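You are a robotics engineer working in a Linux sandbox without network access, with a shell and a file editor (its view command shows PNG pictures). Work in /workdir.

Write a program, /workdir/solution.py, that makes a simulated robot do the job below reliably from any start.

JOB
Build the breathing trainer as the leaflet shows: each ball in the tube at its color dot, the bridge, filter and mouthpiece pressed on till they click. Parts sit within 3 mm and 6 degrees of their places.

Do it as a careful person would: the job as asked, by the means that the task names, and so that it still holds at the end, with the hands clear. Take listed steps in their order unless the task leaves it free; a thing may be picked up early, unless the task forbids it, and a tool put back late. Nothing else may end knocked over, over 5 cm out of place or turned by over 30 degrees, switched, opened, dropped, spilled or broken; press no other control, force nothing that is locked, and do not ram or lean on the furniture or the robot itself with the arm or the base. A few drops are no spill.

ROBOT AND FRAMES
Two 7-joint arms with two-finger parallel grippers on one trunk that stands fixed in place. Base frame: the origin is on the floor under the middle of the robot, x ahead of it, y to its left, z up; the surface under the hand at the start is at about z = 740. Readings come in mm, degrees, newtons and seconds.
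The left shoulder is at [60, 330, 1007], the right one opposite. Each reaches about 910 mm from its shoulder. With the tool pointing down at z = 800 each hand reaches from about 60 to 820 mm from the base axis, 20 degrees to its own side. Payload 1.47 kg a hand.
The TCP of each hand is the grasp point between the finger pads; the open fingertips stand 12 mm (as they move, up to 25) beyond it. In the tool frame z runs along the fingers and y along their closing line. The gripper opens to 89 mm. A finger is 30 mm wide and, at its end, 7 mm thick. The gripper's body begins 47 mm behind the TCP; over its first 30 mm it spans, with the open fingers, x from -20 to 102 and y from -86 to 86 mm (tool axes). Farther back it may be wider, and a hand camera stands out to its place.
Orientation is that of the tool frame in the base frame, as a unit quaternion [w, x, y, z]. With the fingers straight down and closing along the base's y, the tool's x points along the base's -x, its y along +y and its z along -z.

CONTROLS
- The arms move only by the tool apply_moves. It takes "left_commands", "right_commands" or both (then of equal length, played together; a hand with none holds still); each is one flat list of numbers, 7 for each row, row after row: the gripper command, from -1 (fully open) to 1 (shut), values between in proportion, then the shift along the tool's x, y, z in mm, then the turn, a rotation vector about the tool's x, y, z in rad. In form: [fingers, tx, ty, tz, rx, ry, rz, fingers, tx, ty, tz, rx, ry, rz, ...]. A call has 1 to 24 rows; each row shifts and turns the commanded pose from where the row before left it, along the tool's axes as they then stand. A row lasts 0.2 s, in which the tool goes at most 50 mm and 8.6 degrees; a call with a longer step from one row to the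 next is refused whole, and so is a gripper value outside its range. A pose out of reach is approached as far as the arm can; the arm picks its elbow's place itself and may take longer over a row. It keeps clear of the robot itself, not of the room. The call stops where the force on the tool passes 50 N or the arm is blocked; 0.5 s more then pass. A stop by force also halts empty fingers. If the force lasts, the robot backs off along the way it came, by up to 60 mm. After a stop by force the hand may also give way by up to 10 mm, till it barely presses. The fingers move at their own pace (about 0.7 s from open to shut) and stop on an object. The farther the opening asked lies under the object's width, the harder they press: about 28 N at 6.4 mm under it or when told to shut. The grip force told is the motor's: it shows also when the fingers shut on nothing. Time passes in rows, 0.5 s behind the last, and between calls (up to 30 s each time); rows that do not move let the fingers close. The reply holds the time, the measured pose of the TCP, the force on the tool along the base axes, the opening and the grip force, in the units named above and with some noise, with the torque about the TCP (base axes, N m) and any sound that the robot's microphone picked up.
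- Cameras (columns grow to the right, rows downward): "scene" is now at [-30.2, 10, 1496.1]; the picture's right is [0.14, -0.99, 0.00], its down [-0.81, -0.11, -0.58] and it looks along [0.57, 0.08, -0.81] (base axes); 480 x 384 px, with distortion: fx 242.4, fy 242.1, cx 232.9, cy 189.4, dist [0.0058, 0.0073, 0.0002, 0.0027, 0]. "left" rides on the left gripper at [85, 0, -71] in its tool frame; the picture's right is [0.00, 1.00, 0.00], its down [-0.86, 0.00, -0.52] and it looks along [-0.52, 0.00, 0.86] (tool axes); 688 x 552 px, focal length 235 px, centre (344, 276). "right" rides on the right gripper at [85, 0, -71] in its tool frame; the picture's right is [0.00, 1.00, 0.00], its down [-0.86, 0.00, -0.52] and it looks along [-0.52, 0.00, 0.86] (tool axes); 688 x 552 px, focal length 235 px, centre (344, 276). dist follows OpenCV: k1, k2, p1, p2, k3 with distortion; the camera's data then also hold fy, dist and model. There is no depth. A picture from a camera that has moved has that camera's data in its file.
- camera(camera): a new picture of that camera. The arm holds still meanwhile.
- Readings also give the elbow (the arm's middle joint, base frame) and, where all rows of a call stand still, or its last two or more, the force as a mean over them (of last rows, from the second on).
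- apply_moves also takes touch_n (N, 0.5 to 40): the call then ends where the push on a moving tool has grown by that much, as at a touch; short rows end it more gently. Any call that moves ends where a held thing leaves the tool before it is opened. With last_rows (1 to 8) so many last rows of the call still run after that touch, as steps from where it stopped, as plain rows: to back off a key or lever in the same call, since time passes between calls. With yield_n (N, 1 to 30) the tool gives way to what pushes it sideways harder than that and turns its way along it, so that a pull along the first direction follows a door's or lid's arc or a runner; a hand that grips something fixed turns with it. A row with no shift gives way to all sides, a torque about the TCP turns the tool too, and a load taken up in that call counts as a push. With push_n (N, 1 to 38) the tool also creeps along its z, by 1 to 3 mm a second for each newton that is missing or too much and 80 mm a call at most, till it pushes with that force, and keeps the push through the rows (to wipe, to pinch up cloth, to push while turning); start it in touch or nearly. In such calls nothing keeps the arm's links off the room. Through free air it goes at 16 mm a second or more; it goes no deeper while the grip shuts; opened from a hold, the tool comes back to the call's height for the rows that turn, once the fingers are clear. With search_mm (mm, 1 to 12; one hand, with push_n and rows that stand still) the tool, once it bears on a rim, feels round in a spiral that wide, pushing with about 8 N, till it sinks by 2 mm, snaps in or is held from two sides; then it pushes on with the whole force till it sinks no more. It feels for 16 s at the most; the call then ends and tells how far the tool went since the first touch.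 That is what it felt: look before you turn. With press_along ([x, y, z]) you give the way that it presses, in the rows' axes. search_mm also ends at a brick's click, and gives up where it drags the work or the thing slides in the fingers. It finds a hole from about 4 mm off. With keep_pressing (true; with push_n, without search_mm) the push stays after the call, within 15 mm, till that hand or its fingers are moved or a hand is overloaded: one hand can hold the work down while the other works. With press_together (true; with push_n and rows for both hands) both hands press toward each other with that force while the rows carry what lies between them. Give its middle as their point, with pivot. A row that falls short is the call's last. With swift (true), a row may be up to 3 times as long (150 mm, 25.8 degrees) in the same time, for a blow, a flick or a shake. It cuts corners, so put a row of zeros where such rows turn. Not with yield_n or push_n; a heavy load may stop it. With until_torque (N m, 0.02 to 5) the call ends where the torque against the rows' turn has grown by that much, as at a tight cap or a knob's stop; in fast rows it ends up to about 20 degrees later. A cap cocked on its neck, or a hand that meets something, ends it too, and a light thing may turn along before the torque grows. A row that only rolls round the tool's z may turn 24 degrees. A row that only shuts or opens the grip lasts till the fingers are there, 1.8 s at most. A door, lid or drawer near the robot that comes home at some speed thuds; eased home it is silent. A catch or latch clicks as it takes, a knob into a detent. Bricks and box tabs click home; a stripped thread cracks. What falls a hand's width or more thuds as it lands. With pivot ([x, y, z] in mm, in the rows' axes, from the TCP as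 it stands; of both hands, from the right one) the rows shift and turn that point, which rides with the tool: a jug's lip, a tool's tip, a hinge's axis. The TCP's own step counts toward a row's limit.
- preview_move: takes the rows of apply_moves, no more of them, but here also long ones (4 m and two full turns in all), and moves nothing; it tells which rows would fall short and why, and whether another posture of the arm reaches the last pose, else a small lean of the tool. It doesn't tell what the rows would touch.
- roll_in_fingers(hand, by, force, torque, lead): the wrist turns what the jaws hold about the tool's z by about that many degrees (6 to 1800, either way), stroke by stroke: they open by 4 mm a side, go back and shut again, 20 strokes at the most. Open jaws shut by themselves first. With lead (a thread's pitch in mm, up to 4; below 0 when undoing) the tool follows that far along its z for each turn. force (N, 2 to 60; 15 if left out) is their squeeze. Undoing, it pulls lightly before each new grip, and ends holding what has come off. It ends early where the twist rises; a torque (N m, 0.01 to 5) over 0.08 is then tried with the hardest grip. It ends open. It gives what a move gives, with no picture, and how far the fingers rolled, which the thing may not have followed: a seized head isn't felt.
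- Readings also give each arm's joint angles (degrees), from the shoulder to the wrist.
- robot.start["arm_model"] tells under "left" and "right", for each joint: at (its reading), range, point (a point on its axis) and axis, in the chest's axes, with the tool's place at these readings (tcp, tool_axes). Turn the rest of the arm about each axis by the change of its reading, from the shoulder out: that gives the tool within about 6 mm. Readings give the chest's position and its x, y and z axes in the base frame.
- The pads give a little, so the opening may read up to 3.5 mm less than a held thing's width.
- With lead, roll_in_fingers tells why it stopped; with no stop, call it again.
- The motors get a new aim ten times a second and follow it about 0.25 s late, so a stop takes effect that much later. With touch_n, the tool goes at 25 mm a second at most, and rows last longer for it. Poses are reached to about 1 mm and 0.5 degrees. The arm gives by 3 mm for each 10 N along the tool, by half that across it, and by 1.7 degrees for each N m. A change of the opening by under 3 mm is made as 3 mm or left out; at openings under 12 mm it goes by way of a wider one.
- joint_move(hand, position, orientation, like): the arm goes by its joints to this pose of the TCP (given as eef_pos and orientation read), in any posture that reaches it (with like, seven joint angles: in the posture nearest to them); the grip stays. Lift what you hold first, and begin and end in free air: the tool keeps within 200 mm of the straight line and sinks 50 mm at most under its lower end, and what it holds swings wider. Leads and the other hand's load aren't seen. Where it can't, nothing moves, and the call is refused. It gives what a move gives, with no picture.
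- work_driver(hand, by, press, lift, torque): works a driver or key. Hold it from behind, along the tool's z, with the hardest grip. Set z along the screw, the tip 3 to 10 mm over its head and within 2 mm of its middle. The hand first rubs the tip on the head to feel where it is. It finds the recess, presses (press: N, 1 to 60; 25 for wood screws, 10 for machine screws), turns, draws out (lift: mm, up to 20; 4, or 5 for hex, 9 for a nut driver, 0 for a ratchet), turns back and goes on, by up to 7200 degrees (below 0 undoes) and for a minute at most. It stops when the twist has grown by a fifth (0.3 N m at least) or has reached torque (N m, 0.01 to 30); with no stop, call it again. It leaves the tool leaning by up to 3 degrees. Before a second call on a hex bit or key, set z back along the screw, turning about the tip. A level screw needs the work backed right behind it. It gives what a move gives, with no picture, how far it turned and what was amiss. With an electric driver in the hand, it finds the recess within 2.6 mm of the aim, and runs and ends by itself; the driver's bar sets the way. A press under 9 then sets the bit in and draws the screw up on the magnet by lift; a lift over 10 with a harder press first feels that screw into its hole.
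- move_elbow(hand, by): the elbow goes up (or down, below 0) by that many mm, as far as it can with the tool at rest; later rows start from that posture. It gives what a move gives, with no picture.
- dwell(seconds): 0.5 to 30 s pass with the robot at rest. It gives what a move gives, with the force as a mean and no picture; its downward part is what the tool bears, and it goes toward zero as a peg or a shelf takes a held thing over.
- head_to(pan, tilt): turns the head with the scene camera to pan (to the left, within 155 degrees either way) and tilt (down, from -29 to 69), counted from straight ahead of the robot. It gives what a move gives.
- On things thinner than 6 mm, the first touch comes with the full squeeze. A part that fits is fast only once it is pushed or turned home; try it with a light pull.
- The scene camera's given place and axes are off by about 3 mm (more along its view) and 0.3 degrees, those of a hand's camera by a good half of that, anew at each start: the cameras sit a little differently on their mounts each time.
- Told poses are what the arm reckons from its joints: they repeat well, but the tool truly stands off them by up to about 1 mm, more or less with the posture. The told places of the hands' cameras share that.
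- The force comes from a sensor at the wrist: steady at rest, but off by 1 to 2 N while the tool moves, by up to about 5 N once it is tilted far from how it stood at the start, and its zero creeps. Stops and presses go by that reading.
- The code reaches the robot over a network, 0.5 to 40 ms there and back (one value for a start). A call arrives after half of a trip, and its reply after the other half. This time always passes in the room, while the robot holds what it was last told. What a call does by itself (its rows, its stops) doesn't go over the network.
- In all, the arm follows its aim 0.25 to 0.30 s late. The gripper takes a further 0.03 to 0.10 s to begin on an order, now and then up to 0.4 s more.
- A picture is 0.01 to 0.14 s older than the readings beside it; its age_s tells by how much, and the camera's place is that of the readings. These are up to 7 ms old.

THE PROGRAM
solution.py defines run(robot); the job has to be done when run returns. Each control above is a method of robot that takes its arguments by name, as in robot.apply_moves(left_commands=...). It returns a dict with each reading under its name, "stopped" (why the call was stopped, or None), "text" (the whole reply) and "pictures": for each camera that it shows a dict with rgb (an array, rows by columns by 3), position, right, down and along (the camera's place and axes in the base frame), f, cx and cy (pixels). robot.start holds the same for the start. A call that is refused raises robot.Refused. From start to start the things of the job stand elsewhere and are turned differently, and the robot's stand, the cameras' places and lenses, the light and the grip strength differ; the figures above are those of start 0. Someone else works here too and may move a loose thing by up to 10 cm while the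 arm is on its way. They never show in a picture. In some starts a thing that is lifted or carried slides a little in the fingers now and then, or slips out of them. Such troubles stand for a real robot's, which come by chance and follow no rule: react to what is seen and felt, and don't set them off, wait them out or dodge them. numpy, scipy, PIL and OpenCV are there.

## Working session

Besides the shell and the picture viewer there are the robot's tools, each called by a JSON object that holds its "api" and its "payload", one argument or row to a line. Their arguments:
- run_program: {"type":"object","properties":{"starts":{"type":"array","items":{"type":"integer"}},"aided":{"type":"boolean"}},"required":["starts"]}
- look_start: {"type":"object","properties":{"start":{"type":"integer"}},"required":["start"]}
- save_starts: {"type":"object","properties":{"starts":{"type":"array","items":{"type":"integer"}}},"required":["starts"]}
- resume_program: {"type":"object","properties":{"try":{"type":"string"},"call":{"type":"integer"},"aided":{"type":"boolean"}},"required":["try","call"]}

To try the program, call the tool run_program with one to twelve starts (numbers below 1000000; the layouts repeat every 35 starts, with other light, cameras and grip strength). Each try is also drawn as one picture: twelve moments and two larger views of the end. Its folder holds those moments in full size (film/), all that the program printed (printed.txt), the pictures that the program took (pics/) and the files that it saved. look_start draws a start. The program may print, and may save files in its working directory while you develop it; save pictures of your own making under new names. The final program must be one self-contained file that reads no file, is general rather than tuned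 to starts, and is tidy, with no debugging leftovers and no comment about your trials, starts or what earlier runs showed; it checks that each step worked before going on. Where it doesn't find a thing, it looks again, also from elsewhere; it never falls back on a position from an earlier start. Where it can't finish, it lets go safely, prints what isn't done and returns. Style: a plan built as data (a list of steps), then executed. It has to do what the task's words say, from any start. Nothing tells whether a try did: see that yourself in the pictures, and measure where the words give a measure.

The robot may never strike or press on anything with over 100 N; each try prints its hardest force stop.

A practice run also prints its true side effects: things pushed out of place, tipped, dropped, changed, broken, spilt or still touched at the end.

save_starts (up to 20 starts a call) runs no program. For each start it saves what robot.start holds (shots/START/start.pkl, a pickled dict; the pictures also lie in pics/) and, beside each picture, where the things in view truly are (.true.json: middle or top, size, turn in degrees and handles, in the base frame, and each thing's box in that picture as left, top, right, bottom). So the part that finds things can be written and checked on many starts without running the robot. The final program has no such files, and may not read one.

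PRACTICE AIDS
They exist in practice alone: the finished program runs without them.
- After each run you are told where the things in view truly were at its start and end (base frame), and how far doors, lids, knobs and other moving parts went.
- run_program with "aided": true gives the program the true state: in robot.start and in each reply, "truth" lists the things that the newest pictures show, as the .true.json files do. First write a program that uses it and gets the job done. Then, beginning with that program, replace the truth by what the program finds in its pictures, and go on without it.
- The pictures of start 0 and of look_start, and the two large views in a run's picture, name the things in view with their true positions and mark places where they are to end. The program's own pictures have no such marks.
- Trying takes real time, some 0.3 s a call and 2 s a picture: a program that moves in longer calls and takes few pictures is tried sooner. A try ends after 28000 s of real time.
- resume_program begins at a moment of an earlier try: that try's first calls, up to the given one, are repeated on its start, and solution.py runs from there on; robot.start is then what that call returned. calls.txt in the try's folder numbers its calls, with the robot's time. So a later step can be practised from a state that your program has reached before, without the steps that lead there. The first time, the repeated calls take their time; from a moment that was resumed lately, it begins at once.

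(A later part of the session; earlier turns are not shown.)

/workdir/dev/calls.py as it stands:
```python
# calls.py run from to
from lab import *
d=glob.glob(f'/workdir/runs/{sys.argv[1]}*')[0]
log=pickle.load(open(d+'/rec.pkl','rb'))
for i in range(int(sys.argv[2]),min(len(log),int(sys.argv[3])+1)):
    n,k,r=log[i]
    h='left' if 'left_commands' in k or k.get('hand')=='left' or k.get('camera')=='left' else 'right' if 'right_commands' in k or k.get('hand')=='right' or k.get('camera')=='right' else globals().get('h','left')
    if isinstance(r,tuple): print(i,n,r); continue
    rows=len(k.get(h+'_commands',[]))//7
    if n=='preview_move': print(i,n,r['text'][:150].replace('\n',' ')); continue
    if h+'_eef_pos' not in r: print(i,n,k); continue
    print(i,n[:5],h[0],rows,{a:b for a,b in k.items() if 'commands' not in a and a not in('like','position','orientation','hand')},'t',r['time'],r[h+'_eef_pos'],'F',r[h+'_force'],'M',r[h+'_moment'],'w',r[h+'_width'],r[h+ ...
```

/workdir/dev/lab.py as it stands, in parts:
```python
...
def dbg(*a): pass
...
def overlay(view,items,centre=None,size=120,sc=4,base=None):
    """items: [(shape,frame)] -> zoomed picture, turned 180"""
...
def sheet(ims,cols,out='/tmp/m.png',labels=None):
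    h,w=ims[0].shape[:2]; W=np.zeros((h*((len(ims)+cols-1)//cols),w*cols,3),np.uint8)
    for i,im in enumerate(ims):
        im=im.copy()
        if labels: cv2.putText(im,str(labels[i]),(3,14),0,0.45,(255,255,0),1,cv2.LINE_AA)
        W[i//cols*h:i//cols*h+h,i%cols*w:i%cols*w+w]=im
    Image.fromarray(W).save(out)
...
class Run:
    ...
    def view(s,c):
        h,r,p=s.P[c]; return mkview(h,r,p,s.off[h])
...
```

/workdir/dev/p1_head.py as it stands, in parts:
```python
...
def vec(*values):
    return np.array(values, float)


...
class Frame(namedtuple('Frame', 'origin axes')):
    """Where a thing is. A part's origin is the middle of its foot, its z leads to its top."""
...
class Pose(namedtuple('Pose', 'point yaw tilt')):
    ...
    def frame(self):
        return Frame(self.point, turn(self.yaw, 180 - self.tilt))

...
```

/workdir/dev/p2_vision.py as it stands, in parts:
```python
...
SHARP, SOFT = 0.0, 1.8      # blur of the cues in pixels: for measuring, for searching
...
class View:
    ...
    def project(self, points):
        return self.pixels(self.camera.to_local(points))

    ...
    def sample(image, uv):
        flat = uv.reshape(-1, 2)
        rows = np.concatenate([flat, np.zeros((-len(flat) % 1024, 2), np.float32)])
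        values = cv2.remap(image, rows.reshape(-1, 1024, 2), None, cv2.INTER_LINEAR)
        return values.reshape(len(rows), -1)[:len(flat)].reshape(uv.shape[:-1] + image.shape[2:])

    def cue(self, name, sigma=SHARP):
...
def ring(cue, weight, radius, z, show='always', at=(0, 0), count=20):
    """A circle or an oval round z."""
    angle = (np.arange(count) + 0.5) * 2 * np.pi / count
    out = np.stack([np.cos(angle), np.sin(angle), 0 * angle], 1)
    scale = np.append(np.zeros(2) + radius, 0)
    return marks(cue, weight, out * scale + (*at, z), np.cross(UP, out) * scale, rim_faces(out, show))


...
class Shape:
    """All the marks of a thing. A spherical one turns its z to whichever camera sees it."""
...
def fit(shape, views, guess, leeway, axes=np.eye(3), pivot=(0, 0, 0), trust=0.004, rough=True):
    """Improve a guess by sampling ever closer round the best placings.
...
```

```bash
cd /workdir && grep -v "push\|in hand\|thread" runs/024_start229/dbg.txt | cut -c1-200 | awk '/SETBACK/{n++} n<2' | grep -v "eased\|stance\|] base"; grep survey runs/024_start229/dbg.txt | cut -c1-220
```

```text
[3] overview [409.9   72.05 749.  ] 0.36 [387.47  72.23 749.  ] 0.51
[3] leaflet [616.09  33.83 740.  ] -16.16 0.87
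[6] travel left [ 327.47  182.23 1000.  ] 35.0 0 [  11.4  -35.2   14.4  142.     8.7   72.7 -124.3]
[10] travel left [ 387.47  332.23 1000.  ] 35.0 0 [   3.6  -29.1   -3.5  138.7   -1.8   70.5 -143.8]
[12] lens left [ 0.15  0.99 -0.08]
[13] travel left [ 350.  360. 1050.] 60 0 [  -4.5  -37.1   -1.4  135.8   -0.4   81.3 -125.6]
[17] travel right [ 327.47  -37.77 1000.  ] -35.0 0 [  15.   -17.4   29.2  127.     9.1   68.8 -105.3]
[21] travel right [ 387.47 -187.77 1000.  ] -35.0 0 [   7.1  -23.8   14.3  133.7    6.    69.6 -127. ]
[23] lens right [ 2.24 -1.89  0.24]
[23]   found red ball [ 318.07 -128.34  760.  ] 0.0 0.8
[23]   found yellow ball [260.61 276.51 760.  ] 0.0 0.85
[23]   found green ball [257.4   37.14 760.  ] 0.0 0.8
[23]   found bridge [304.86  90.48 759.5 ] 0.0 0.61
[23]   found filter [ 387.7  -103.48  768.5 ] 0.0 0.63
[23]   found mouthpiece [ 458.04 -139.22  791.5 ] 0.0 0.52
[23]   found tube [487.68 210.89 801.5 ] 0.0 0.46
[23]   found tube [418.95 289.41 801.5 ] 0.0 0.36
[23]   found tube [382.88 185.53 801.5 ] 0.0 0.35
[23] survey [('red ball', [318.0, -128.0, 760.0], 0), ('yellow ball', [261.0, 277.0, 760.0], 0), ('green ball', [257.0, 37.0, 760.0], 0), ('bridge', [305.0, 90.0, 760.0], 0), ('filter', [388.0, -103.0
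[24] grasp tube left cost 0.07 [382.88 185.53 852.76] 60.0 0 44 [ 0.    0.   11.76] refused 0
[25] travel right [ 350. -360. 1050.] -60 0 [  -5.8  -37.3   -0.1  136.1    0.1   81.  -126. ]
[28] travel left [382.88 185.53 897.76] 60.0 0 [   5.6  -17.8   18.1  146.3    6.9   51.1 -101.6]
[30] hover tube [383.41 185.25 801.5 ] 0.0 0.0 shift 0.6 score 0.41
[31] grasp tube left cost 0.07 [383.41 185.25 852.76] 60.0 0 44 [ 0.    0.   11.76] refused 0
[33] travel left [383.41 185.25 897.3 ] 60.0 0 [   5.6  -17.6   18.1  146.2    6.9   51.  -101.6]
[35] closed 27.2 [ 0.69 -0.15  0.54] [0.1 0.1 0. ]
[37] travel left [357.23  87.27 988.3 ] 89.89 0.0 [  5.  -20.7  30.4 131.   11.1  67.1 -60.5]
[60] seated tube at the red dot [-0.13  1.91  0.  ] 0.0 0.3
[61] grasp tube left cost 0.17 [487.68 210.89 852.76] 75.0 0 44 [ 0.    0.   11.76] refused 0
[63] travel left [487.68 210.89 897.76] 75.0 0 [ -5.5   0.3  20.8 128.8   0.4  50.9 -89.5]
[65] hover tube [488.8  210.38 801.5 ] 0.0 0.0 shift 1.23 score 0.39
[66] grasp tube left cost 0.01 [488.8  210.38 852.76] 75.0 0 44 [ 0.    0.   11.76] refused 0
[68] travel left [488.8  210.38 897.3 ] 75.0 0 [ -5.3   0.3  21.  128.7  -0.3  51.1 -89.2]
[70] closed 28.0 [-0.3   0.12  0.34] [-0.4  0.2 -0.1]
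[72] travel left [358.23  52.4  988.1 ] 89.79 0.0 [  3.3 -16.3  36.5 127.1  10.3  66.5 -56.3]
[91] seated tube at the yellow dot [0.56 0.44 0.  ] 0.0 0.31
[92] grasp tube left cost 0.08 [418.95 289.41 852.76] 90.0 0 44 [ 0.    0.   11.76] refused 0
[94] travel left [418.95 289.41 897.76] 90.0 0 [ -9.7 -16.   15.8 145.    5.5  50.7 -88. ]
[96] hover tube [419.99 289.55 801.5 ] 0.0 0.0 shift 1.05 score 0.45
[97] grasp tube left cost 0.07 [419.99 289.55 852.76] 90.0 0 44 [ 0.    0.   11.76] refused 0
[99] travel left [419.99 289.55 898.1 ] 90.0 0 [ -9.7 -16.   15.8 144.9   5.5  50.7 -87.9]
[101] closed 28.0 [ 0.01 -0.25  0.04] [-0.1  0.3  0.1]
[103] travel left [358.09  18.91 987.8 ] 90.25 0.0 [  3.3 -10.9  40.2 122.3   7.9  66.3 -50.1]
[122] seated tube at the green dot [0.57 0.25 0.  ] 0.0 0.32
[123] grasp red ball right cost 0.09 [ 318.07 -128.34  776.96] -60.0 0 38 [ 0.    0.   16.96] refused 0
[124] travel left [ 350.  360. 1050.] 60 0 [  -8.5  -37.2    1.4  136.2    1.3   80.7 -127.6]
[127] travel right [ 318.07 -128.34  821.96] -60.0 0 [  6.8 -14.1  33.1 156.5  13.4  36.3 -91.8]
[129] hover red ball [ 319.32 -128.99  760.  ] 0.0 0.0 shift 1.4 score 0.78
[130] grasp red ball right cost 0.09 [ 319.32 -128.99  776.96] -60.0 0 38 [ 0.    0.   16.96] refused 0
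[132] travel right [ 319.32 -128.99  822.5 ] -60.0 0 [  6.3 -13.4  32.9 156.2  12.7  36.  -91.8]
[134] closed 24.0 [ 0.08 -0.11 -0.76] [-2.3 -0.8  1.4]
[136] travel right [394.01  87.78 912.91] -0.57 0.0 [  13.9   20.    41.9  106.3  -15.3   59.4 -117.6]
[148] seated red ball in its tube -116.26 0.72
[149] grasp yellow ball left cost 0.17 [260.61 276.51 776.96] 75.0 0 38 [ 0.    0.   16.96] refused 0
[150] travel right [ 350. -360. 1050.] -60 0 [ -16.8  -38.     7.9  135.9    5.    81.7 -131.1]
[153] travel left [260.61 276.51 821.96] 75.0 0 [   2.3  -45.9   19.   178.4   18.2   47.2 -101.8]
[155] hover yellow ball [257.55 288.01 760.  ] 0.0 0.0 shift 11.9 score 0.08
[155] SETBACK the yellow ball is not where it was
[159] travel left [ 328.02  180.59 1000.  ] 35.0 0 [   9.7  -34.9   15.6  141.5    9.6   72.7 -125.4]
[163] travel left [ 388.02  330.59 1000.  ] 35.0 0 [   2.1  -29.1   -1.8  138.6   -1.    70.6 -144.2]
[166] travel left [ 350.  360. 1050.] 60 0 [  -6.2  -37.3    0.   136.2    0.4   80.9 -126. ]
[170] travel right [ 328.02  -39.41 1000.  ] -35.0 0 [  14.5  -17.7   29.3  127.1    9.2   69.  -105.8]
[174] travel right [ 388.02 -189.41 1000.  ] -35.0 0 [   7.   -24.1   14.2  134.4    6.    68.9 -127.2]
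[176]   found mouthpiece [ 460.28 -137.97  791.5 ] 0.0 0.46
[176]   found green ball [258.69 323.89 760.  ] 0.0 0.82
[176]   found bridge [305.8   90.08 759.5 ] 0.0 0.59
[176]   found filter [ 426.82 -154.82  768.5 ] 0.0 0.49
[176] survey [('mouthpiece', [460.0, -138.0, 792.0], 0), ('green ball', [259.0, 324.0, 760.0], 0), ('bridge', [306.0, 90.0, 760.0], 0), ('filter', [427.0, -155.0, 768.0], 0)]
[179] travel right [ 499.04  -49.46 1000.  ] -50.0 0 [ 10.5   9.6  23.8 100.5  -3.9  71.  -94.5]
[183] travel right [ 479.04 -259.46 1000.  ] -70.0 0 [  -2.   -10.    10.7  122.2    2.3   67.5 -102.5]
[186] travel right [ 350. -360. 1050.] -60 0 [  -5.6  -37.1   -0.3  136.     0.    80.9 -125.9]
[190] travel left [ 499.04  190.54 1000.  ] 50.0 0 [   4.5   -3.1   12.6  114.7    0.7   68.2 -113. ]
[194] travel left [ 479.04  400.54 1000.  ] 70.0 0 [  -7.5   -9.7   -2.1  122.    -0.2   67.8 -119.5]
[196]   found mouthpiece [ 460.81 -137.81  791.5 ] 0.0 0.47
[196]   found green ball [259.07 323.68 760.  ] 0.0 0.83
[196]   found bridge [305.8   90.07 759.5 ] 0.0 0.6
[196]   found filter [ 426.57 -153.77  768.5 ] 0.0 0.52
[196] survey [('mouthpiece', [461.0, -138.0, 792.0], 0), ('green ball', [259.0, 324.0, 760.0], 0), ('bridge', [306.0, 90.0, 760.0], 0), ('filter', [427.0, -154.0, 768.0], 0)]
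[199] travel left [ 270.26  370.47 1000.  ] 80.0 0 [ -11.4  -55.3    0.4  153.4    0.5   81.9 -111.3]
[203] travel left [ 280.26  110.47 1000.  ] 30.0 0 [  14.9  -36.5   24.1  140.7   14.7   73.8 -119.3]
[206] travel left [ 350.  360. 1050.] 60 0 [  -4.8  -37.2   -0.9  136.    -0.3   81.1 -125.5]
[210] travel right [ 270.26 -229.53 1000.  ] -80.0 0 [ -0.3 -54.1  18.2 150.9  14.8  82.  -91.5]
[214] travel right [ 280.26   30.47 1000.  ] -30.0 0 [  10.2  -14.4   44.2  122.    11.    68.8 -100.7]
[216]   found mouthpiece [ 460.68 -137.87  791.5 ] 0.0 0.46
[216]   found green ball [259.08 323.66 760.  ] 0.0 0.83
[216]   found bridge [306.19  90.35 759.5 ] 0.0 0.62
[216]   found filter [ 426.84 -153.5   768.5 ] 0.0 0.49
[216] survey [('mouthpiece', [461.0, -138.0, 792.0], 0), ('green ball', [259.0, 324.0, 760.0], 0), ('bridge', [306.0, 90.0, 760.0], 0), ('filter', [427.0, -154.0, 768.0], 0)]
[23] survey [('red ball', [318.0, -128.0, 760.0], 0), ('yellow ball', [261.0, 277.0, 760.0], 0), ('green ball', [257.0, 37.0, 760.0], 0), ('bridge', [305.0, 90.0, 760.0], 0), ('filter', [388.0, -103.0, 768.0], 0), ('mout
[176] survey [('mouthpiece', [460.0, -138.0, 792.0], 0), ('green ball', [259.0, 324.0, 760.0], 0), ('bridge', [306.0, 90.0, 760.0], 0), ('filter', [427.0, -155.0, 768.0], 0)]
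[196] survey [('mouthpiece', [461.0, -138.0, 792.0], 0), ('green ball', [259.0, 324.0, 760.0], 0), ('bridge', [306.0, 90.0, 760.0], 0), ('filter', [427.0, -154.0, 768.0], 0)]
[216] survey [('mouthpiece', [461.0, -138.0, 792.0], 0), ('green ball', [259.0, 324.0, 760.0], 0), ('bridge', [306.0, 90.0, 760.0], 0), ('filter', [427.0, -154.0, 768.0], 0)]
[237] survey [('mouthpiece', [461.0, -138.0, 792.0], 0), ('green ball', [259.0, 324.0, 760.0], 0), ('bridge', [307.0, 90.0, 760.0], 0), ('filter', [427.0, -154.0, 768.0], 0)]
[257] survey [('mouthpiece', [461.0, -138.0, 792.0], 0), ('green ball', [259.0, 324.0, 760.0], 0), ('bridge', [307.0, 90.0, 760.0], 0), ('filter', [427.0, -154.0, 768.0], 0)]
[277] survey [('mouthpiece', [461.0, -138.0, 792.0], 0), ('green ball', [259.0, 324.0, 760.0], 0), ('bridge', [307.0, 90.0, 760.0], 0), ('filter', [427.0, -154.0, 768.0], 0)]
[298] survey [('mouthpiece', [460.0, -138.0, 792.0], 0), ('green ball', [259.0, 324.0, 760.0], 0), ('bridge', [306.0, 90.0, 760.0], 0), ('filter', [427.0, -154.0, 768.0], 0)]
[318] survey [('mouthpiece', [461.0, -138.0, 792.0], 0), ('green ball', [259.0, 324.0, 760.0], 0), ('bridge', [306.0, 90.0, 760.0], 0), ('filter', [427.0, -154.0, 768.0], 0)]
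[338] survey [('mouthpiece', [461.0, -138.0, 792.0], 0), ('green ball', [259.0, 324.0, 760.0], 0), ('bridge', [306.0, 90.0, 760.0], 0), ('filter', [427.0, -154.0, 768.0], 0)]
[359] survey [('mouthpiece', [461.0, -138.0, 792.0], 0), ('green ball', [259.0, 324.0, 760.0], 0), ('bridge', [305.0, 90.0, 760.0], 0), ('filter', [427.0, -154.0, 768.0], 0)]
[379] survey [('mouthpiece', [461.0, -138.0, 792.0], 0), ('green ball', [259.0, 324.0, 760.0], 0), ('bridge', [305.0, 90.0, 760.0], 0), ('filter', [427.0, -154.0, 768.0], 0)]
[399] survey [('mouthpiece', [461.0, -138.0, 792.0], 0), ('green ball', [259.0, 324.0, 760.0], 0), ('bridge', [307.0, 90.0, 760.0], 0), ('filter', [427.0, -154.0, 768.0], 0)]
[420] survey [('mouthpiece', [460.0, -138.0, 792.0], 0), ('green ball', [259.0, 324.0, 760.0], 0), ('bridge', [306.0, 90.0, 760.0], 0), ('filter', [427.0, -154.0, 768.0], 0)]
[440] survey [('mouthpiece', [461.0, -138.0, 792.0], 0), ('green ball', [259.0, 324.0, 760.0], 0), ('bridge', [306.0, 90.0, 760.0], 0), ('filter', [427.0, -154.0, 768.0], 0)]
[460] survey [('mouthpiece', [461.0, -138.0, 792.0], 0), ('green ball', [259.0, 324.0, 760.0], 0), ('bridge', [308.0, 91.0, 760.0], 0), ('filter', [427.0, -154.0, 768.0], 0)]
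```

View /workdir/runs/024_start229/film.png

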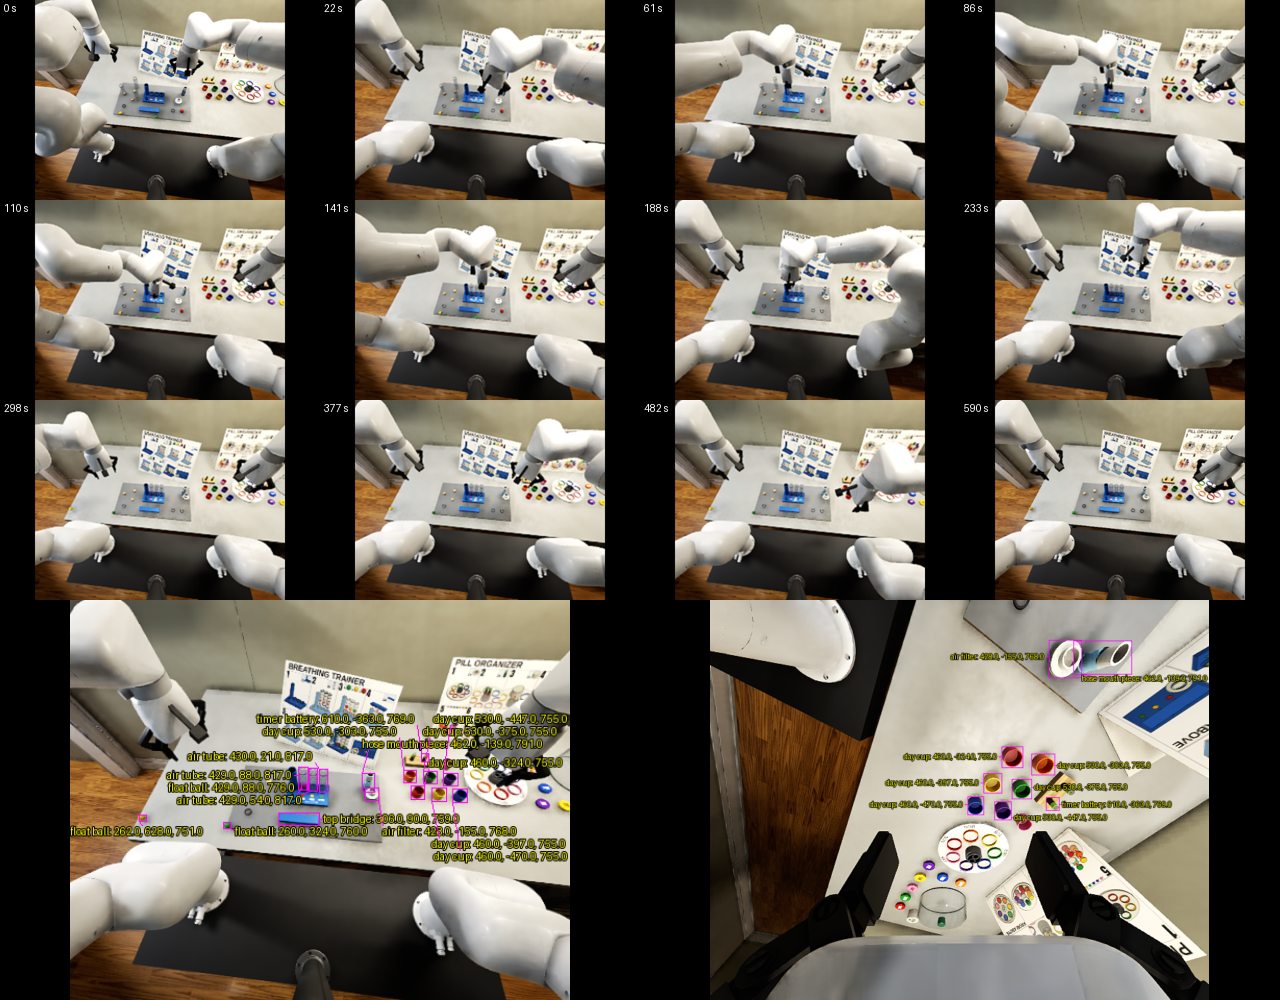

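```bash
cd /workdir && cat > /tmp/a.py <<'E'
from lab import *
R=Run('024_start229')
line=np.array([(x,y,760) for x in range(240,290,3) for y in range(-50,700,3)],float)
for c in sorted(R.P):
    if c>180 or R.P[c][0]=='scene': continue
    v=R.view(c); uv=v.project(line); ok=v.sample(v.clear,uv)>0.9
    out=[]
    for col in ('green','yellow'):
        s=v.sample(v.cue(col,SOFT),uv)*ok
        out.append((col,line[s>0.5].mean(0).round() if (s>0.5).sum()>5 else None))
    print(c,v.hand,R.P[c][1]['time'],'seen y',(line[ok,1].min(),line[ok,1].max()) if ok.any() else None,out)
ims=[np.array(Image.open(f).convert('RGB')) for f in sorted(glob.glob(R.dir+'/film/*.png'))[:8]]
print(ims[0].shape)
sheet([cv2.resize(i[170:260,40:330],None,fx=2,fy=2,interpolation=cv2.INTER_CUBIC) for i in ims],2)
E
dev/py /tmp/a.py; dev/py dev/calls.py 024_start229 130 137 | cut -c1-200
```

```text
8 left 12.7 seen y (np.float64(-50.0), np.float64(697.0)) [('green', array([258.,  36., 760.])), ('yellow', array([261., 276., 760.]))]
12 left 15.7 seen y (np.float64(148.0), np.float64(697.0)) [('green', None), ('yellow', array([261., 276., 760.]))]
19 right 22.6 seen y (np.float64(-50.0), np.float64(238.0)) [('green', array([258.,  38., 760.])), ('yellow', None)]
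23 right 25.4 seen y (np.float64(-50.0), np.float64(1.0)) [('green', None), ('yellow', None)]
30 left 51.9 seen y (np.float64(64.0), np.float64(697.0)) [('green', None), ('yellow', array([261., 277., 760.]))]
40 left 62.8 seen y (np.float64(-50.0), np.float64(697.0)) [('green', array([258.,  36., 760.])), ('yellow', None)]
44 left 69.5 seen y (np.float64(-50.0), np.float64(526.0)) [('green', array([258.,  37., 760.])), ('yellow', None)]
60 left 87.5 seen y (np.float64(-50.0), np.float64(592.0)) [('green', array([258.,  37., 760.])), ('yellow', None)]
65 left 92.2 seen y (np.float64(103.0), np.float64(670.0)) [('green', None), ('yellow', array([260., 277., 760.]))]
75 left 104.7 seen y (np.float64(-50.0), np.float64(697.0)) [('green', array([258.,  36., 760.])), ('yellow', None)]
79 left 111.3 seen y (np.float64(-50.0), np.float64(502.0)) [('green', array([258.,  36., 760.])), ('yellow', None)]
91 left 124.9 seen y (np.float64(-50.0), np.float64(562.0)) [('green', array([258.,  37., 760.])), ('yellow', None)]
96 left 130.2 seen y (np.float64(136.0), np.float64(490.0)) [('green', None), ('yellow', array([261., 277., 760.]))]
106 left 142.6 seen y (np.float64(-50.0), np.float64(697.0)) [('green', array([259.,  36., 760.])), ('yellow', None)]
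110 left 149.3 seen y (np.float64(-50.0), np.float64(448.0)) [('green', array([258.,  37., 760.])), ('yellow', None)]
122 left 162.8 seen y (np.float64(-50.0), np.float64(523.0)) [('green', array([258.,  37., 760.])), ('yellow', None)]
129 right 172.8 seen y (np.float64(-50.0), np.float64(7.0)) [('green', None), ('yellow', None)]
139 right 185.2 seen y (np.float64(-50.0), np.float64(349.0)) [('green', array([261., 320., 760.])), ('yellow', None)]
148 right 193.8 seen y (np.float64(-50.0), np.float64(364.0)) [('green', array([261., 325., 760.])), ('yellow', None)]
155 left 205.2 seen y (np.float64(136.0), np.float64(550.0)) [('green', array([260., 324., 760.])), ('yellow', None)]
161 left 210.8 seen y (np.float64(-50.0), np.float64(697.0)) [('green', array([259., 324., 760.])), ('yellow', array([261., 616., 760.]))]
165 left 213.8 seen y (np.float64(145.0), np.float64(697.0)) [('green', array([258., 324., 760.])), ('yellow', array([262., 620., 760.]))]
172 right 221.3 seen y (np.float64(-50.0), np.float64(235.0)) [('green', None), ('yellow', None)]
176 right 224.9 seen y (np.float64(-50.0), np.float64(-2.0)) [('green', None), ('yellow', None)]
(400, 640, 3)
130 preview_move every row is in reach
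131 apply r 1 {} t 174.3 [316.6, -128.3, 822.5] F [0.1, 0.2, 0.4] M [-0.04, 0.01, 0.02] w 38.0 0.0  
132 apply r 3 {} t 175.5 [320.5, -129.1, 821.8] F [0.1, -0.2, 0.5] M [0.02, 0.0, 0.01] w 38.0 0.0  
133 apply r 10 {'touch_n': 5} t 178.0 [320.1, -128.7, 776.6] F [-0.2, 0.2, 0.1] M [-0.03, -0.04, 0.01] w 38.0 0.0  
134 apply r 1 {} t 179.0 [319.4, -129.1, 776.2] F [-2.3, -0.8, 1.4] M [-0.13, 0.09, -0.04] w 24.0 27.8  
135 apply r 2 {} t 179.9 [319.4, -128.7, 795.0] F [0.2, 1.5, -6.2] M [0.01, -0.12, -0.19] w 24.0 27.6  
136 apply r 15 {} t 183.5 [394.6, 88.8, 912.2] F [-0.2, 0.1, 0.5] M [-0.01, -0.04, 0.01] w 21.2 28.0  
137 apply r 1 {'touch_n': 5} t 184.2 [394.6, 88.2, 910.7] F [-0.1, 0.1, -0.1] M [-0.03, -0.02, 0.02] w 21.2 27.7  
```

View /tmp/m.png

```text
The path /tmp/m.png does not exist. Please provide a valid path.
```

```bash
cd /workdir && cat > /tmp/a.py <<'E'
from lab import *
R=Run('024_start229')
ims=[]
v=R.view(129); uv=v.project(vec(319.3,-129,755)); ims.append(overlay(v,[],centre=uv,size=80,sc=5))
# empty rings from low views
for key,c,p in (('024_start229',155,(320,270,749)),):
    v=Run(key).view(c); uv=v.project(vec(*p))
    ims.append(overlay(v,[],centre=uv,size=80,sc=5))
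    best=[]
    for r in np.arange(8,14,0.25):
        for z in np.arange(0,7,0.5):
            pass
    sh=Shape(ring('edge',1,12,0,'near',count=24),ring('edge',1,12,4,'always',count=24))
    m=fit(sh,[v],Frame(vec(*p),np.eye(3)),(2,2,0,0,0,0)); print(m.frame.origin,m.score)
    ims.append(overlay(v,[(sh,m.frame)],centre=uv,size=80,sc=5))
sheet(ims,3)
E
dev/py /tmp/a.py
python - <<'E'
import glob,re,collections
W=collections.defaultdict(list)
for f in sorted(glob.glob('/workdir/runs/0[12][0-9]_*/dbg.txt')):
    if int(f.split('/')[3][:3])<15: continue
    for l in open(f):
        m=re.match(r'\[\d+\] grasp (.*?) (left|right) cost \S+ \[.*?\] (\S+) (\S+) (\S+)',l)
        if m: g=m
        m=re.match(r'\[\d+\] closed (\S+)',l)
        if m: W[g[1].split()[-1]+(' tilted' if float(g[4])!=0 else '')].append(float(m[1]))
for k,v in W.items(): print(k,sorted(collections.Counter(v).items()))
E
```

```text
[320.22 268.89 749.  ] 0.4270501434803009
tube [(26.6, 1), (26.7, 2), (26.8, 4), (26.9, 2), (27.0, 1), (27.1, 4), (27.2, 14), (27.3, 5), (27.4, 2), (27.5, 3), (27.6, 9), (27.7, 1), (27.8, 3), (27.9, 7), (28.0, 13), (28.1, 18)]
ball [(21.1, 18), (21.2, 47), (21.3, 11), (21.4, 1), (21.6, 1), (24.0, 1), (24.1, 1)]
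bridge [(31.9, 5), (32.0, 22), (32.1, 2)]
filter tilted [(20.4, 1), (20.5, 1), (20.8, 2), (45.2, 4), (45.5, 7), (45.6, 16)]
mouthpiece tilted [(23.1, 2), (23.2, 4), (23.5, 1), (23.6, 5), (23.7, 1), (23.9, 8), (24.0, 4), (24.1, 5), (24.2, 1), (24.8, 1), (25.2, 1), (26.8, 1), (27.2, 1)]
mouthpiece [(16.7, 3), (16.8, 25), (16.9, 2), (17.2, 2), (17.3, 1)]
tube tilted [(27.0, 1), (27.2, 1), (27.6, 1), (27.7, 1)]
```

View /tmp/m.png

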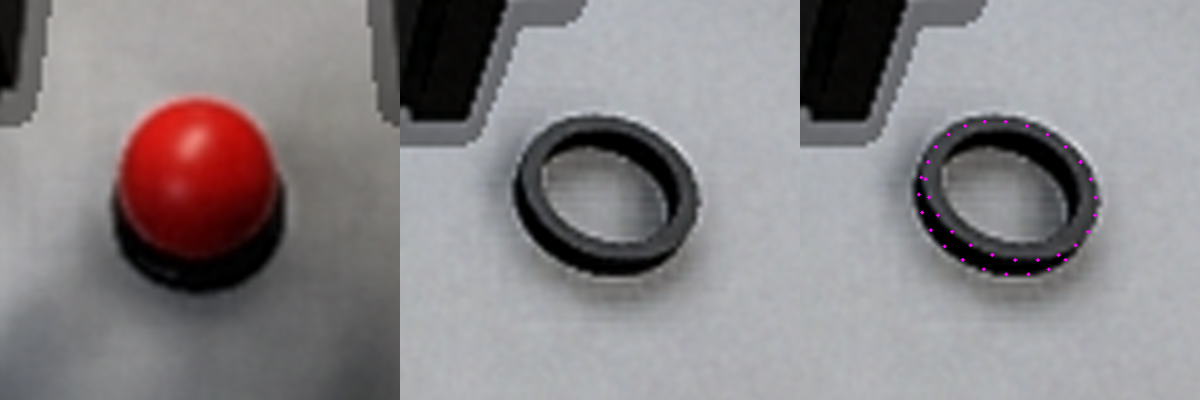

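```bash
cd /workdir && awk '/grasp bridge/{p=1} p' runs/024_start227/dbg.txt | grep -v "travel\|found" | cut -c1-170 | awk '/seated bridge/{print; exit} {print}' | awk '/push/{n++; if(n>2) next} /thread/{n=0} {print}' | head -90; grep "seated tube" runs/024_start227/dbg.txt
```

```text
[222] grasp bridge left cost 1.29 [348.36  -5.87 778.54] 108.28 0 48 [ 0.    0.   14.54] refused 0
[228] hover bridge [349.2   -5.49 759.5 ] 18.23 0.0 shift 0.92 score 0.77
[229] grasp bridge left cost 0.75 [349.2   -5.49 778.54] 108.23 0 48 [ 0.    0.   14.54] refused 0
[233] closed 32.0 [ 0.7  -0.21 -0.14] [-0.4 -0.6 -0.2]
[234] stance [np.float64(24.233315899307392), np.float64(27.84056089822007)]
[238] in hand bridge foot off [ 0.24 -0.02 -0.1 ] turn [-0.   -0.85 -0.  ] score 0.26 0.26 w 32.0 
[238] base [458.15 -81.08 749.  ] 0.07 0.6
[242] thread [0. 0. 0.] short 5.79 off [0.56 0.68] F [0.  2.3 1. ] 
[243] push 2.29 [0.4 1.3 2.4] 
[244] push 2.09 [0.4 1.  4. ] 
[249] thread [0.  1.5 0. ] short 5.89 off [0.56 0.98] F [0.6 0.4 0.5] 
[250] push 2.39 [1.2 1.9 2.7] 
[251] push 1.99 [0.5 1.6 5.2] 
[256] thread [-1.3   0.75  0.  ] short 8.49 off [-0.44  1.08] F [0.8 0.6 0. ] 
[257] push 5.29 [2.1 1.7 2.5] 
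[258] push 2.89 [2.2 1.2 2.2] 
[265] thread [-1.3  -0.75  0.  ] short 9.99 off [-2.34 -1.02] F [0.5 1.  0.3] 
[266] push 5.39 [1.2 2.8 2.8] 
[267] push 4.99 [1.9 2.4 3.4] 
[274] thread [-0.  -1.5  0. ] short 8.09 off [-0.14 -1.72] F [0.4 1.4 0.3] 
[275] push 3.89 [0.5 3.1 2.4] 
[276] push 1.79 [0.1 2.4 0.8] 
[283] thread [ 1.3  -0.75  0.  ] short 5.39 off [ 1.66 -0.92] F [-0.1  1.2  0.6] 
[284] push 1.59 [-0.4  2.6  2.3] 
[285] push 1.49 [-0.7  2.2  5.3] 
[290] thread [1.3  0.75 0.  ] short 4.89 off [ 1.26 -0.42] F [0.4 0.2 0.9] 
[291] push 1.29 [0.3 0.1 2.5] 
[292] push 1.19 [0.2 0.6 5.8] 
[296] thread [0. 3. 0.] short 9.09 off [0.36 3.28] F [ 0.5 -0.1 -0.4] 
[297] push 5.19 [ 1.4 -0.4  0.9] 
[298] push 3.59 [ 2.  -0.1  1.3] 
[305] thread [-2.12  2.12  0.  ] short 11.69 off [-2.64  1.58] F [0.2 0.4 0.4] 
[306] push 8.09 [0.1 0.5 2.4] 
[307] push 7.89 [-0.1  0.9  5.5] 
[311] thread [-3.  0.  0.] short 11.49 off [-2.84  1.18] F [0.1 0.1 0.4] 
[312] push 8.09 [2.2 1.5 2.5] 
[313] push 7.99 [0.6 3.  5.6] 
[317] thread [-2.12 -2.12  0.  ] short 12.19 off [-3.14 -3.52] F [0.5 0.8 1.4] 
[318] push 8.49 [-0.4 -0.2  3.8] 
[319] push 8.49 [ 0.1 -1.   5.2] 
[323] thread [-0. -3.  0.] short 11.49 off [ 0.36 -2.42] F [0.2 0.5 0.9] 
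[324] push 8.09 [ 0.8 -0.3  2.5] 
[325] push 7.99 [-0.2  0.7  5.8] 
[329] thread [ 2.12 -2.12  0.  ] short 11.59 off [ 1.36 -1.82] F [0. 0. 1.] 
[330] push 7.99 [-0.5  0.2  3.6] 
[331] push 7.99 [-0.6  0.1  5.1] 
[335] thread [ 3. -0.  0.] short 11.89 off [ 4.26 -0.12] F [ 0.1 -0.2  1. ] 
[336] push 8.29 [-0.3 -0.3  2.5] 
[337] push 8.09 [-0.8 -0.4  5.5] 
[341] thread [2.12 2.12 0.  ] short 11.79 off [2.26 1.38] F [ 0.2 -0.3  1.1] 
[342] push 8.29 [ 0.2 -0.5  3. ] 
[343] push 8.19 [ 0.1 -1.   4.6] 
[346] SETBACK the bridge does not go in
[348] spot True [518.34 136.21 759.5 ] 120.0 -0.85 10.35
[369] base [462.37 -77.17 749.  ] 3.37 0.65
[369] survey [('filter', [454.0, -219.0, 768.0], 0), ('mouthpiece', [457.0, -302.0, 792.0], 0), ('bridge', [515.0, 130.0, 760.0], 0)]
[370] grasp bridge left cost 9.71 [519.01 122.88 778.54] 118.42 0 48 [-8.    0.   14.54] refused 0
[376] hover bridge [516.5  129.67 759.5 ] 28.52 0.0 shift 1.32 score 0.76
[377] grasp bridge left cost 12.77 [516.5  129.67 778.54] 118.52 0 48 [ 0.    0.   14.54] refused 0
[381] closed 32.0 [-0.6   0.03  0.26] [-0.8 -0.2  0.2]
[382] stance [np.float64(24.271492713303743), np.float64(27.87188609661635)]
[386] in hand bridge foot off [ 1.17 -0.05 -0.12] turn [-0.   -1.16  0.  ] score 0.28 0.28 w 32.0 
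[386] base [462.85 -78.86 749.  ] 3.77 0.58
[390] thread [0. 0. 0.] short 1.47 off [ 0.43 -0.31] F [0.2 0.4 0.9] 
[391] push 6.37 [1.3 1.2 3.1] 
[392] push 5.67 [-1.3  3.2  7. ] 
[398] eased [ 0.5 -0.2  0.1]
[404] seated bridge on the tubes [0.87 2.19 0.  ] -0.52 0.4
[81] seated tube at the red dot [ 0.89 -0.49  0.  ] 0.0 0.24
[112] seated tube at the yellow dot [ 0.11 -0.77  0.  ] 0.0 0.29
[143] seated tube at the green dot [ 0.33 -0.66  0.  ] 0.0 0.27
```

```bash
cd /workdir && sed -n '/^\[242\]/,/^\[256\]/p' runs/024_start227/dbg.txt | cut -c1-120; python - <<'E'
import glob,re,collections
for f in sorted(glob.glob('/workdir/runs/02[34]_*/dbg.txt')+glob.glob('/workdir/runs/019_*/dbg.txt')):
    out=[];cur=None
    for l in open(f):
        m=re.match(r'\[\d+\] grasp (.*?) (left|right)',l)
        if m: g=m[1][:4]+m[2][0].upper()
        m=re.match(r'\[\d+\] thread \[(.*?)\] short (\S+) off \[(.*?)\]',l)
        if m:
            n=[float(x) for x in m[1].split()]
            if not any(n): out.append(f'| {g} {float(m[2]):.1f}')
            else: out.append(f'({n[0]:.1f},{n[1]:.1f}){float(m[2]):.1f}')
    print(f.split('/')[3][9:],' '.join(out)[:330])
E
```

```text
[242] thread [0. 0. 0.] short 5.79 off [0.56 0.68] F [0.  2.3 1. ] 
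[243] push 2.29 [0.4 1.3 2.4] 
[244] push 2.09 [0.4 1.  4. ] 
[245] push 1.59 [0.1 1.7 6.5] 
[246] push 1.59 [-0.6  2.7  8.9] 
[247] push 1.49 [0.3 1.1 9.4] 
[249] thread [0.  1.5 0. ] short 5.89 off [0.56 0.98] F [0.6 0.4 0.5] 
[250] push 2.39 [1.2 1.9 2.7] 
[251] push 1.99 [0.5 1.6 5.2] 
[252] push 1.59 [0.  2.2 6.6] 
[253] push 1.59 [1.2 2.3 8.3] 
[254] push 1.49 [-0.7  2.2  9.8] 
[256] thread [-1.3   0.75  0.  ] short 8.49 off [-0.44  1.08] F [0.8 0.6 0. ] 
215 | tubeL 0.9 | tubeL 0.3 | tubeL 0.8 | bridR 2.1 | filtR 11.5 | moutR 9.3
216 | tubeL 0.7 | tubeL 10.3 | tubeL 0.8 | bridL 3.8 | filtR 10.9 | moutR 9.1
217 | tubeL 0.9 | tubeL 1.0 | tubeL 0.9 | bridR 1.4 | filtR 12.1 (1.5,0.0)13.5 (0.8,1.3)12.4 (-0.8,1.3)12.9 (-1.5,0.0)2.1 | moutR 14.0
218 | tubeL 0.9 | tubeL 0.8 | tubeL 0.2 | bridR 1.6 | filtR 10.1 (1.5,0.0)7.8 | moutR 8.7
237 | tubeL 10.4 | tubeL 0.5 | tubeL 0.1 | bridL 5.6 | filtR 12.9 | moutR 9.2
219 | tubeL 0.6 | tubeL 10.6 (0.0,1.5)10.6 | tubeL 0.6 | bridR 3.8 | filtR 12.2 (1.5,0.0)13.3 (0.8,1.3)12.5 (-0.8,1.3)11.8 (-1.5,0.0)10.8 | moutR 10.2
220 | tubeL 10.4 | tubeL 0.5 | tubeL 1.0 | bridL 1.9 | filtR 11.2 | moutR 8.9
221 | tubeL 10.1 | tubeL 9.9 | tubeL 10.4 | bridL 7.3 (0.0,1.5)0.9 | filtR 1.5 | moutR 10.7
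222 | tubeL 10.1 | tubeL 0.8 | tubeL 0.9 | bridL 4.5 | filtR 1.6 | moutR 9.6
223 | tubeL 0.2 | tubeL 0.5 | tubeL 0.6 | bridL 1.4 | filtR 1.6 | moutR 9.1
224 | tubeL 0.7 | tubeL 10.8 | tubeL 10.5 (0.0,1.5)11.8 (-1.3,0.8)0.9 | bridR 1.9 | filtR 11.4 | moutR 9.0
225 | tubeL 10.7 (0.0,1.5)10.3 | tubeL 10.8 (0.0,1.5)11.6 (-1.3,0.8)11.9 (-1.3,-0.8)0.8 | tubeL 0.7 | bridL 1.6 | filtR 1.9 | moutR 8.2
241 | tubeR 0.6 | tubeL 0.1 | tubeL 0.5 | bridR 4.7 | filtR 12.5 | moutR 10.3
226 | tubeL 0.6 | tubeL 1.0 | tubeL 0.4 | bridR 2.4 | filtR 13.1 (1.5,0.0)13.0 (0.8,1.3)12.4 | moutR 8.8
227 | tubeL 0.2 | tubeL 0.1 | tubeL -0.4 | bridL 5.8 (0.0,1.5)5.9 (-1.3,0.8)8.5 (-1.3,-0.8)10.0 (-0.0,-1.5)8.1 (1.3,-0.8)5.4 (1.3,0.8)4.9 (0.0,3.0)9.1 (-2.1,2.1)11.7 (-3.0,0.0)11.5 (-2.1,-2.1)12.2 (-0.0,-3.0)11.5 (2.1,-2.1)11.6 (3.0,-0.0)11.9 (2.1,2.1)11.8 | bridL 1.5 | filtR 1.6 | moutR 8.5
228 | tubeL 9.8 | tubeL 0.8 | tubeL 0.6 | bridL 1.6 | filtR 2.2 | moutR 10.8
229 | tubeL 11.2 (0.0,1.5)0.4 | tubeL 0.6 | tubeL -0.2
230 | tubeL 0.5 | tubeL 10.0 | tubeL 0.9 | bridL 7.4 (0.0,1.5)1.5 | filtR 1.6 | moutR 8.6
231 | tubeL 11.1 | tubeL 0.9 | tubeL 0.8 | bridR 1.1 | filtR 11.0 (1.5,0.0)12.5 (0.8,1.3)12.2 (-0.8,1.3)11.6 (-1.5,0.0)1.6 | moutR 10.6
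232 | tubeL -0.2 | tubeL 0.3 | tubeL 0.2 | bridL 7.4 (0.0,1.5)1.4 | filtR 1.5 | moutR 10.5 (0.0,-1.5)10.3
233 | tubeL 8.7 | tubeL 0.2 | tubeL 9.7 | bridL 5.2 | filtR 1.7 | moutR 9.7
```

```bash
cd /workdir && python - <<'E'
import glob,re,collections,numpy as np
np.set_printoptions(precision=2,suppress=True)
S=collections.defaultdict(list); Hh=collections.defaultdict(list); Fin=collections.defaultdict(list)
for f in sorted(glob.glob('/workdir/runs/02[34]_*/dbg.txt')+glob.glob('/workdir/runs/019_*/dbg.txt')):
    g='survey'; t0=None; last={}
    for l in open(f):
        m=re.match(r'\[\d+\] grasp (.*?) (left|right)',l)
        if m: g=m[1].split()[-1][:4]+m[2][0].upper()
        if 'SETBACK' in l: g='x'
        m=re.match(r'\[\d+\] base \[(.*?)\] (\S+)',l)
        if m:
            p=np.array(m[1].split(),float)[:2]
            if t0 is None: t0=np.array([round((p[0]-8)/50)*50+8,round((p[1]-20)/50)*50+20])
            S[g].append([*(p-t0),float(m[2])])
        m=re.match(r'\[\d+\] in hand .*? foot off \[(.*?)\] turn \[(.*?)\]',l)
        if m: Hh[g].append(np.array((m[1]+' '+m[2]).split(),float))
for k,v in S.items(): v=np.array(v); print(k,len(v),'base',np.median(v,0),v.std(0))
for k,v in Hh.items(): v=np.array(v); print(k,len(v),'hand',np.median(v,0),v.std(0))
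E
python - <<'E'
import glob,pickle,re,sys,numpy as np,collections
sys.path.insert(0,'/workdir/dev')
np.set_printoptions(precision=2,suppress=True)
# lateral force during pushes that did not get stuck
F=collections.defaultdict(list)
for f in sorted(glob.glob('/workdir/runs/02[34]_*/dbg.txt')+glob.glob('/workdir/runs/019_*/dbg.txt')):
    first=False
    for l in open(f):
        m=re.match(r'\[\d+\] grasp (.*?) (left|right)',l)
        if m: g=m[1].split()[-1][:4]+m[2][0].upper()
        m=re.match(r'\[\d+\] thread \[(.*?)\] short (\S+) off \[(.*?)\]',l)
        if m:
            first=not any(float(x) for x in m[1].split())
            if first: F[g].append([*map(float,m[3].split()),float(m[2])])
for k,v in F.items(): v=np.array(v); print(k,len(v),'off',v[:,:2].mean(0),v[:,:2].std(0))
E
```

```text
survey 21 base [-0.2   0.1  -0.05] [0.68 0.59 0.19]
x 28 base [0.31 1.04 0.57] [1.2  1.07 0.72]
tubeL 124 base [ 0.5  -0.04 -0.02] [0.67 0.69 0.26]
ballR 41 base [0.25 0.42 0.08] [0.68 0.63 0.28]
ballL 20 base [ 0.03  0.48 -0.04] [0.99 0.7  0.29]
bridR 8 base [0.94 0.5  0.13] [0.46 0.71 0.21]
filtR 40 base [ 1.25 -0.11  0.07] [1.1 1.4 0.9]
bridL 13 base [ 0.65 -0.66 -0.03] [1.55 0.87 1.03]
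tubeR 2 base [ 0.33 -0.15 -0.16] [0.37 0.01 0.01]
moutR 61 hand [-0.02  0.02  0.05 -0.03  0.07 -0.24] [0.97 0.24 1.68 0.23 1.24 2.39]
x 2 hand [ 3.99  0.47 -9.1   0.22 -7.3   1.15] [0.5  0.01 2.98 0.13 0.04 0.26]
tubeL 126 hand [ 0.   -0.01  0.05 -0.01  0.01  0.  ] [0.41 0.37 0.11 0.22 0.22 0.  ]
ballR 10 hand [ 0.5  -0.01 -0.04  0.    0.    0.  ] [1.39 0.11 0.09 0.   0.   0.  ]
ballL 5 hand [-0.31  0.   -0.09  0.    0.    0.  ] [0.68 0.09 0.04 0.   0.   0.  ]
bridR 8 hand [ 0.79  0.03 -0.05 -0.01 -1.22  0.  ] [1.37 0.09 0.19 0.03 0.89 0.  ]
filtR 40 hand [-0.2  -0.04  0.07 -0.03  0.38  0.  ] [0.67 0.09 0.74 0.1  1.   0.  ]
bridL 13 hand [ 0.51 -0.06 -0.11 -0.03 -0.85  0.  ] [1.09 0.08 0.13 0.04 0.74 0.  ]
tubeR 2 hand [ 0.   -0.29  0.29 -0.21  0.07  0.  ] [0.18 0.19 0.02 0.14 0.09 0.  ]
tubeL 62 off [ 0.04 -0.16] [0.34 0.37]
bridR 8 off [-0.03 -0.26] [0.34 0.53]
filtR 20 off [-0.15  0.12] [0.47 0.24]
moutR 20 off [-0.05  0.07] [0.32 0.24]
bridL 13 off [ 0.32 -0.05] [0.47 0.53]
tubeR 1 off [0.23 0.32] [0. 0.]
```

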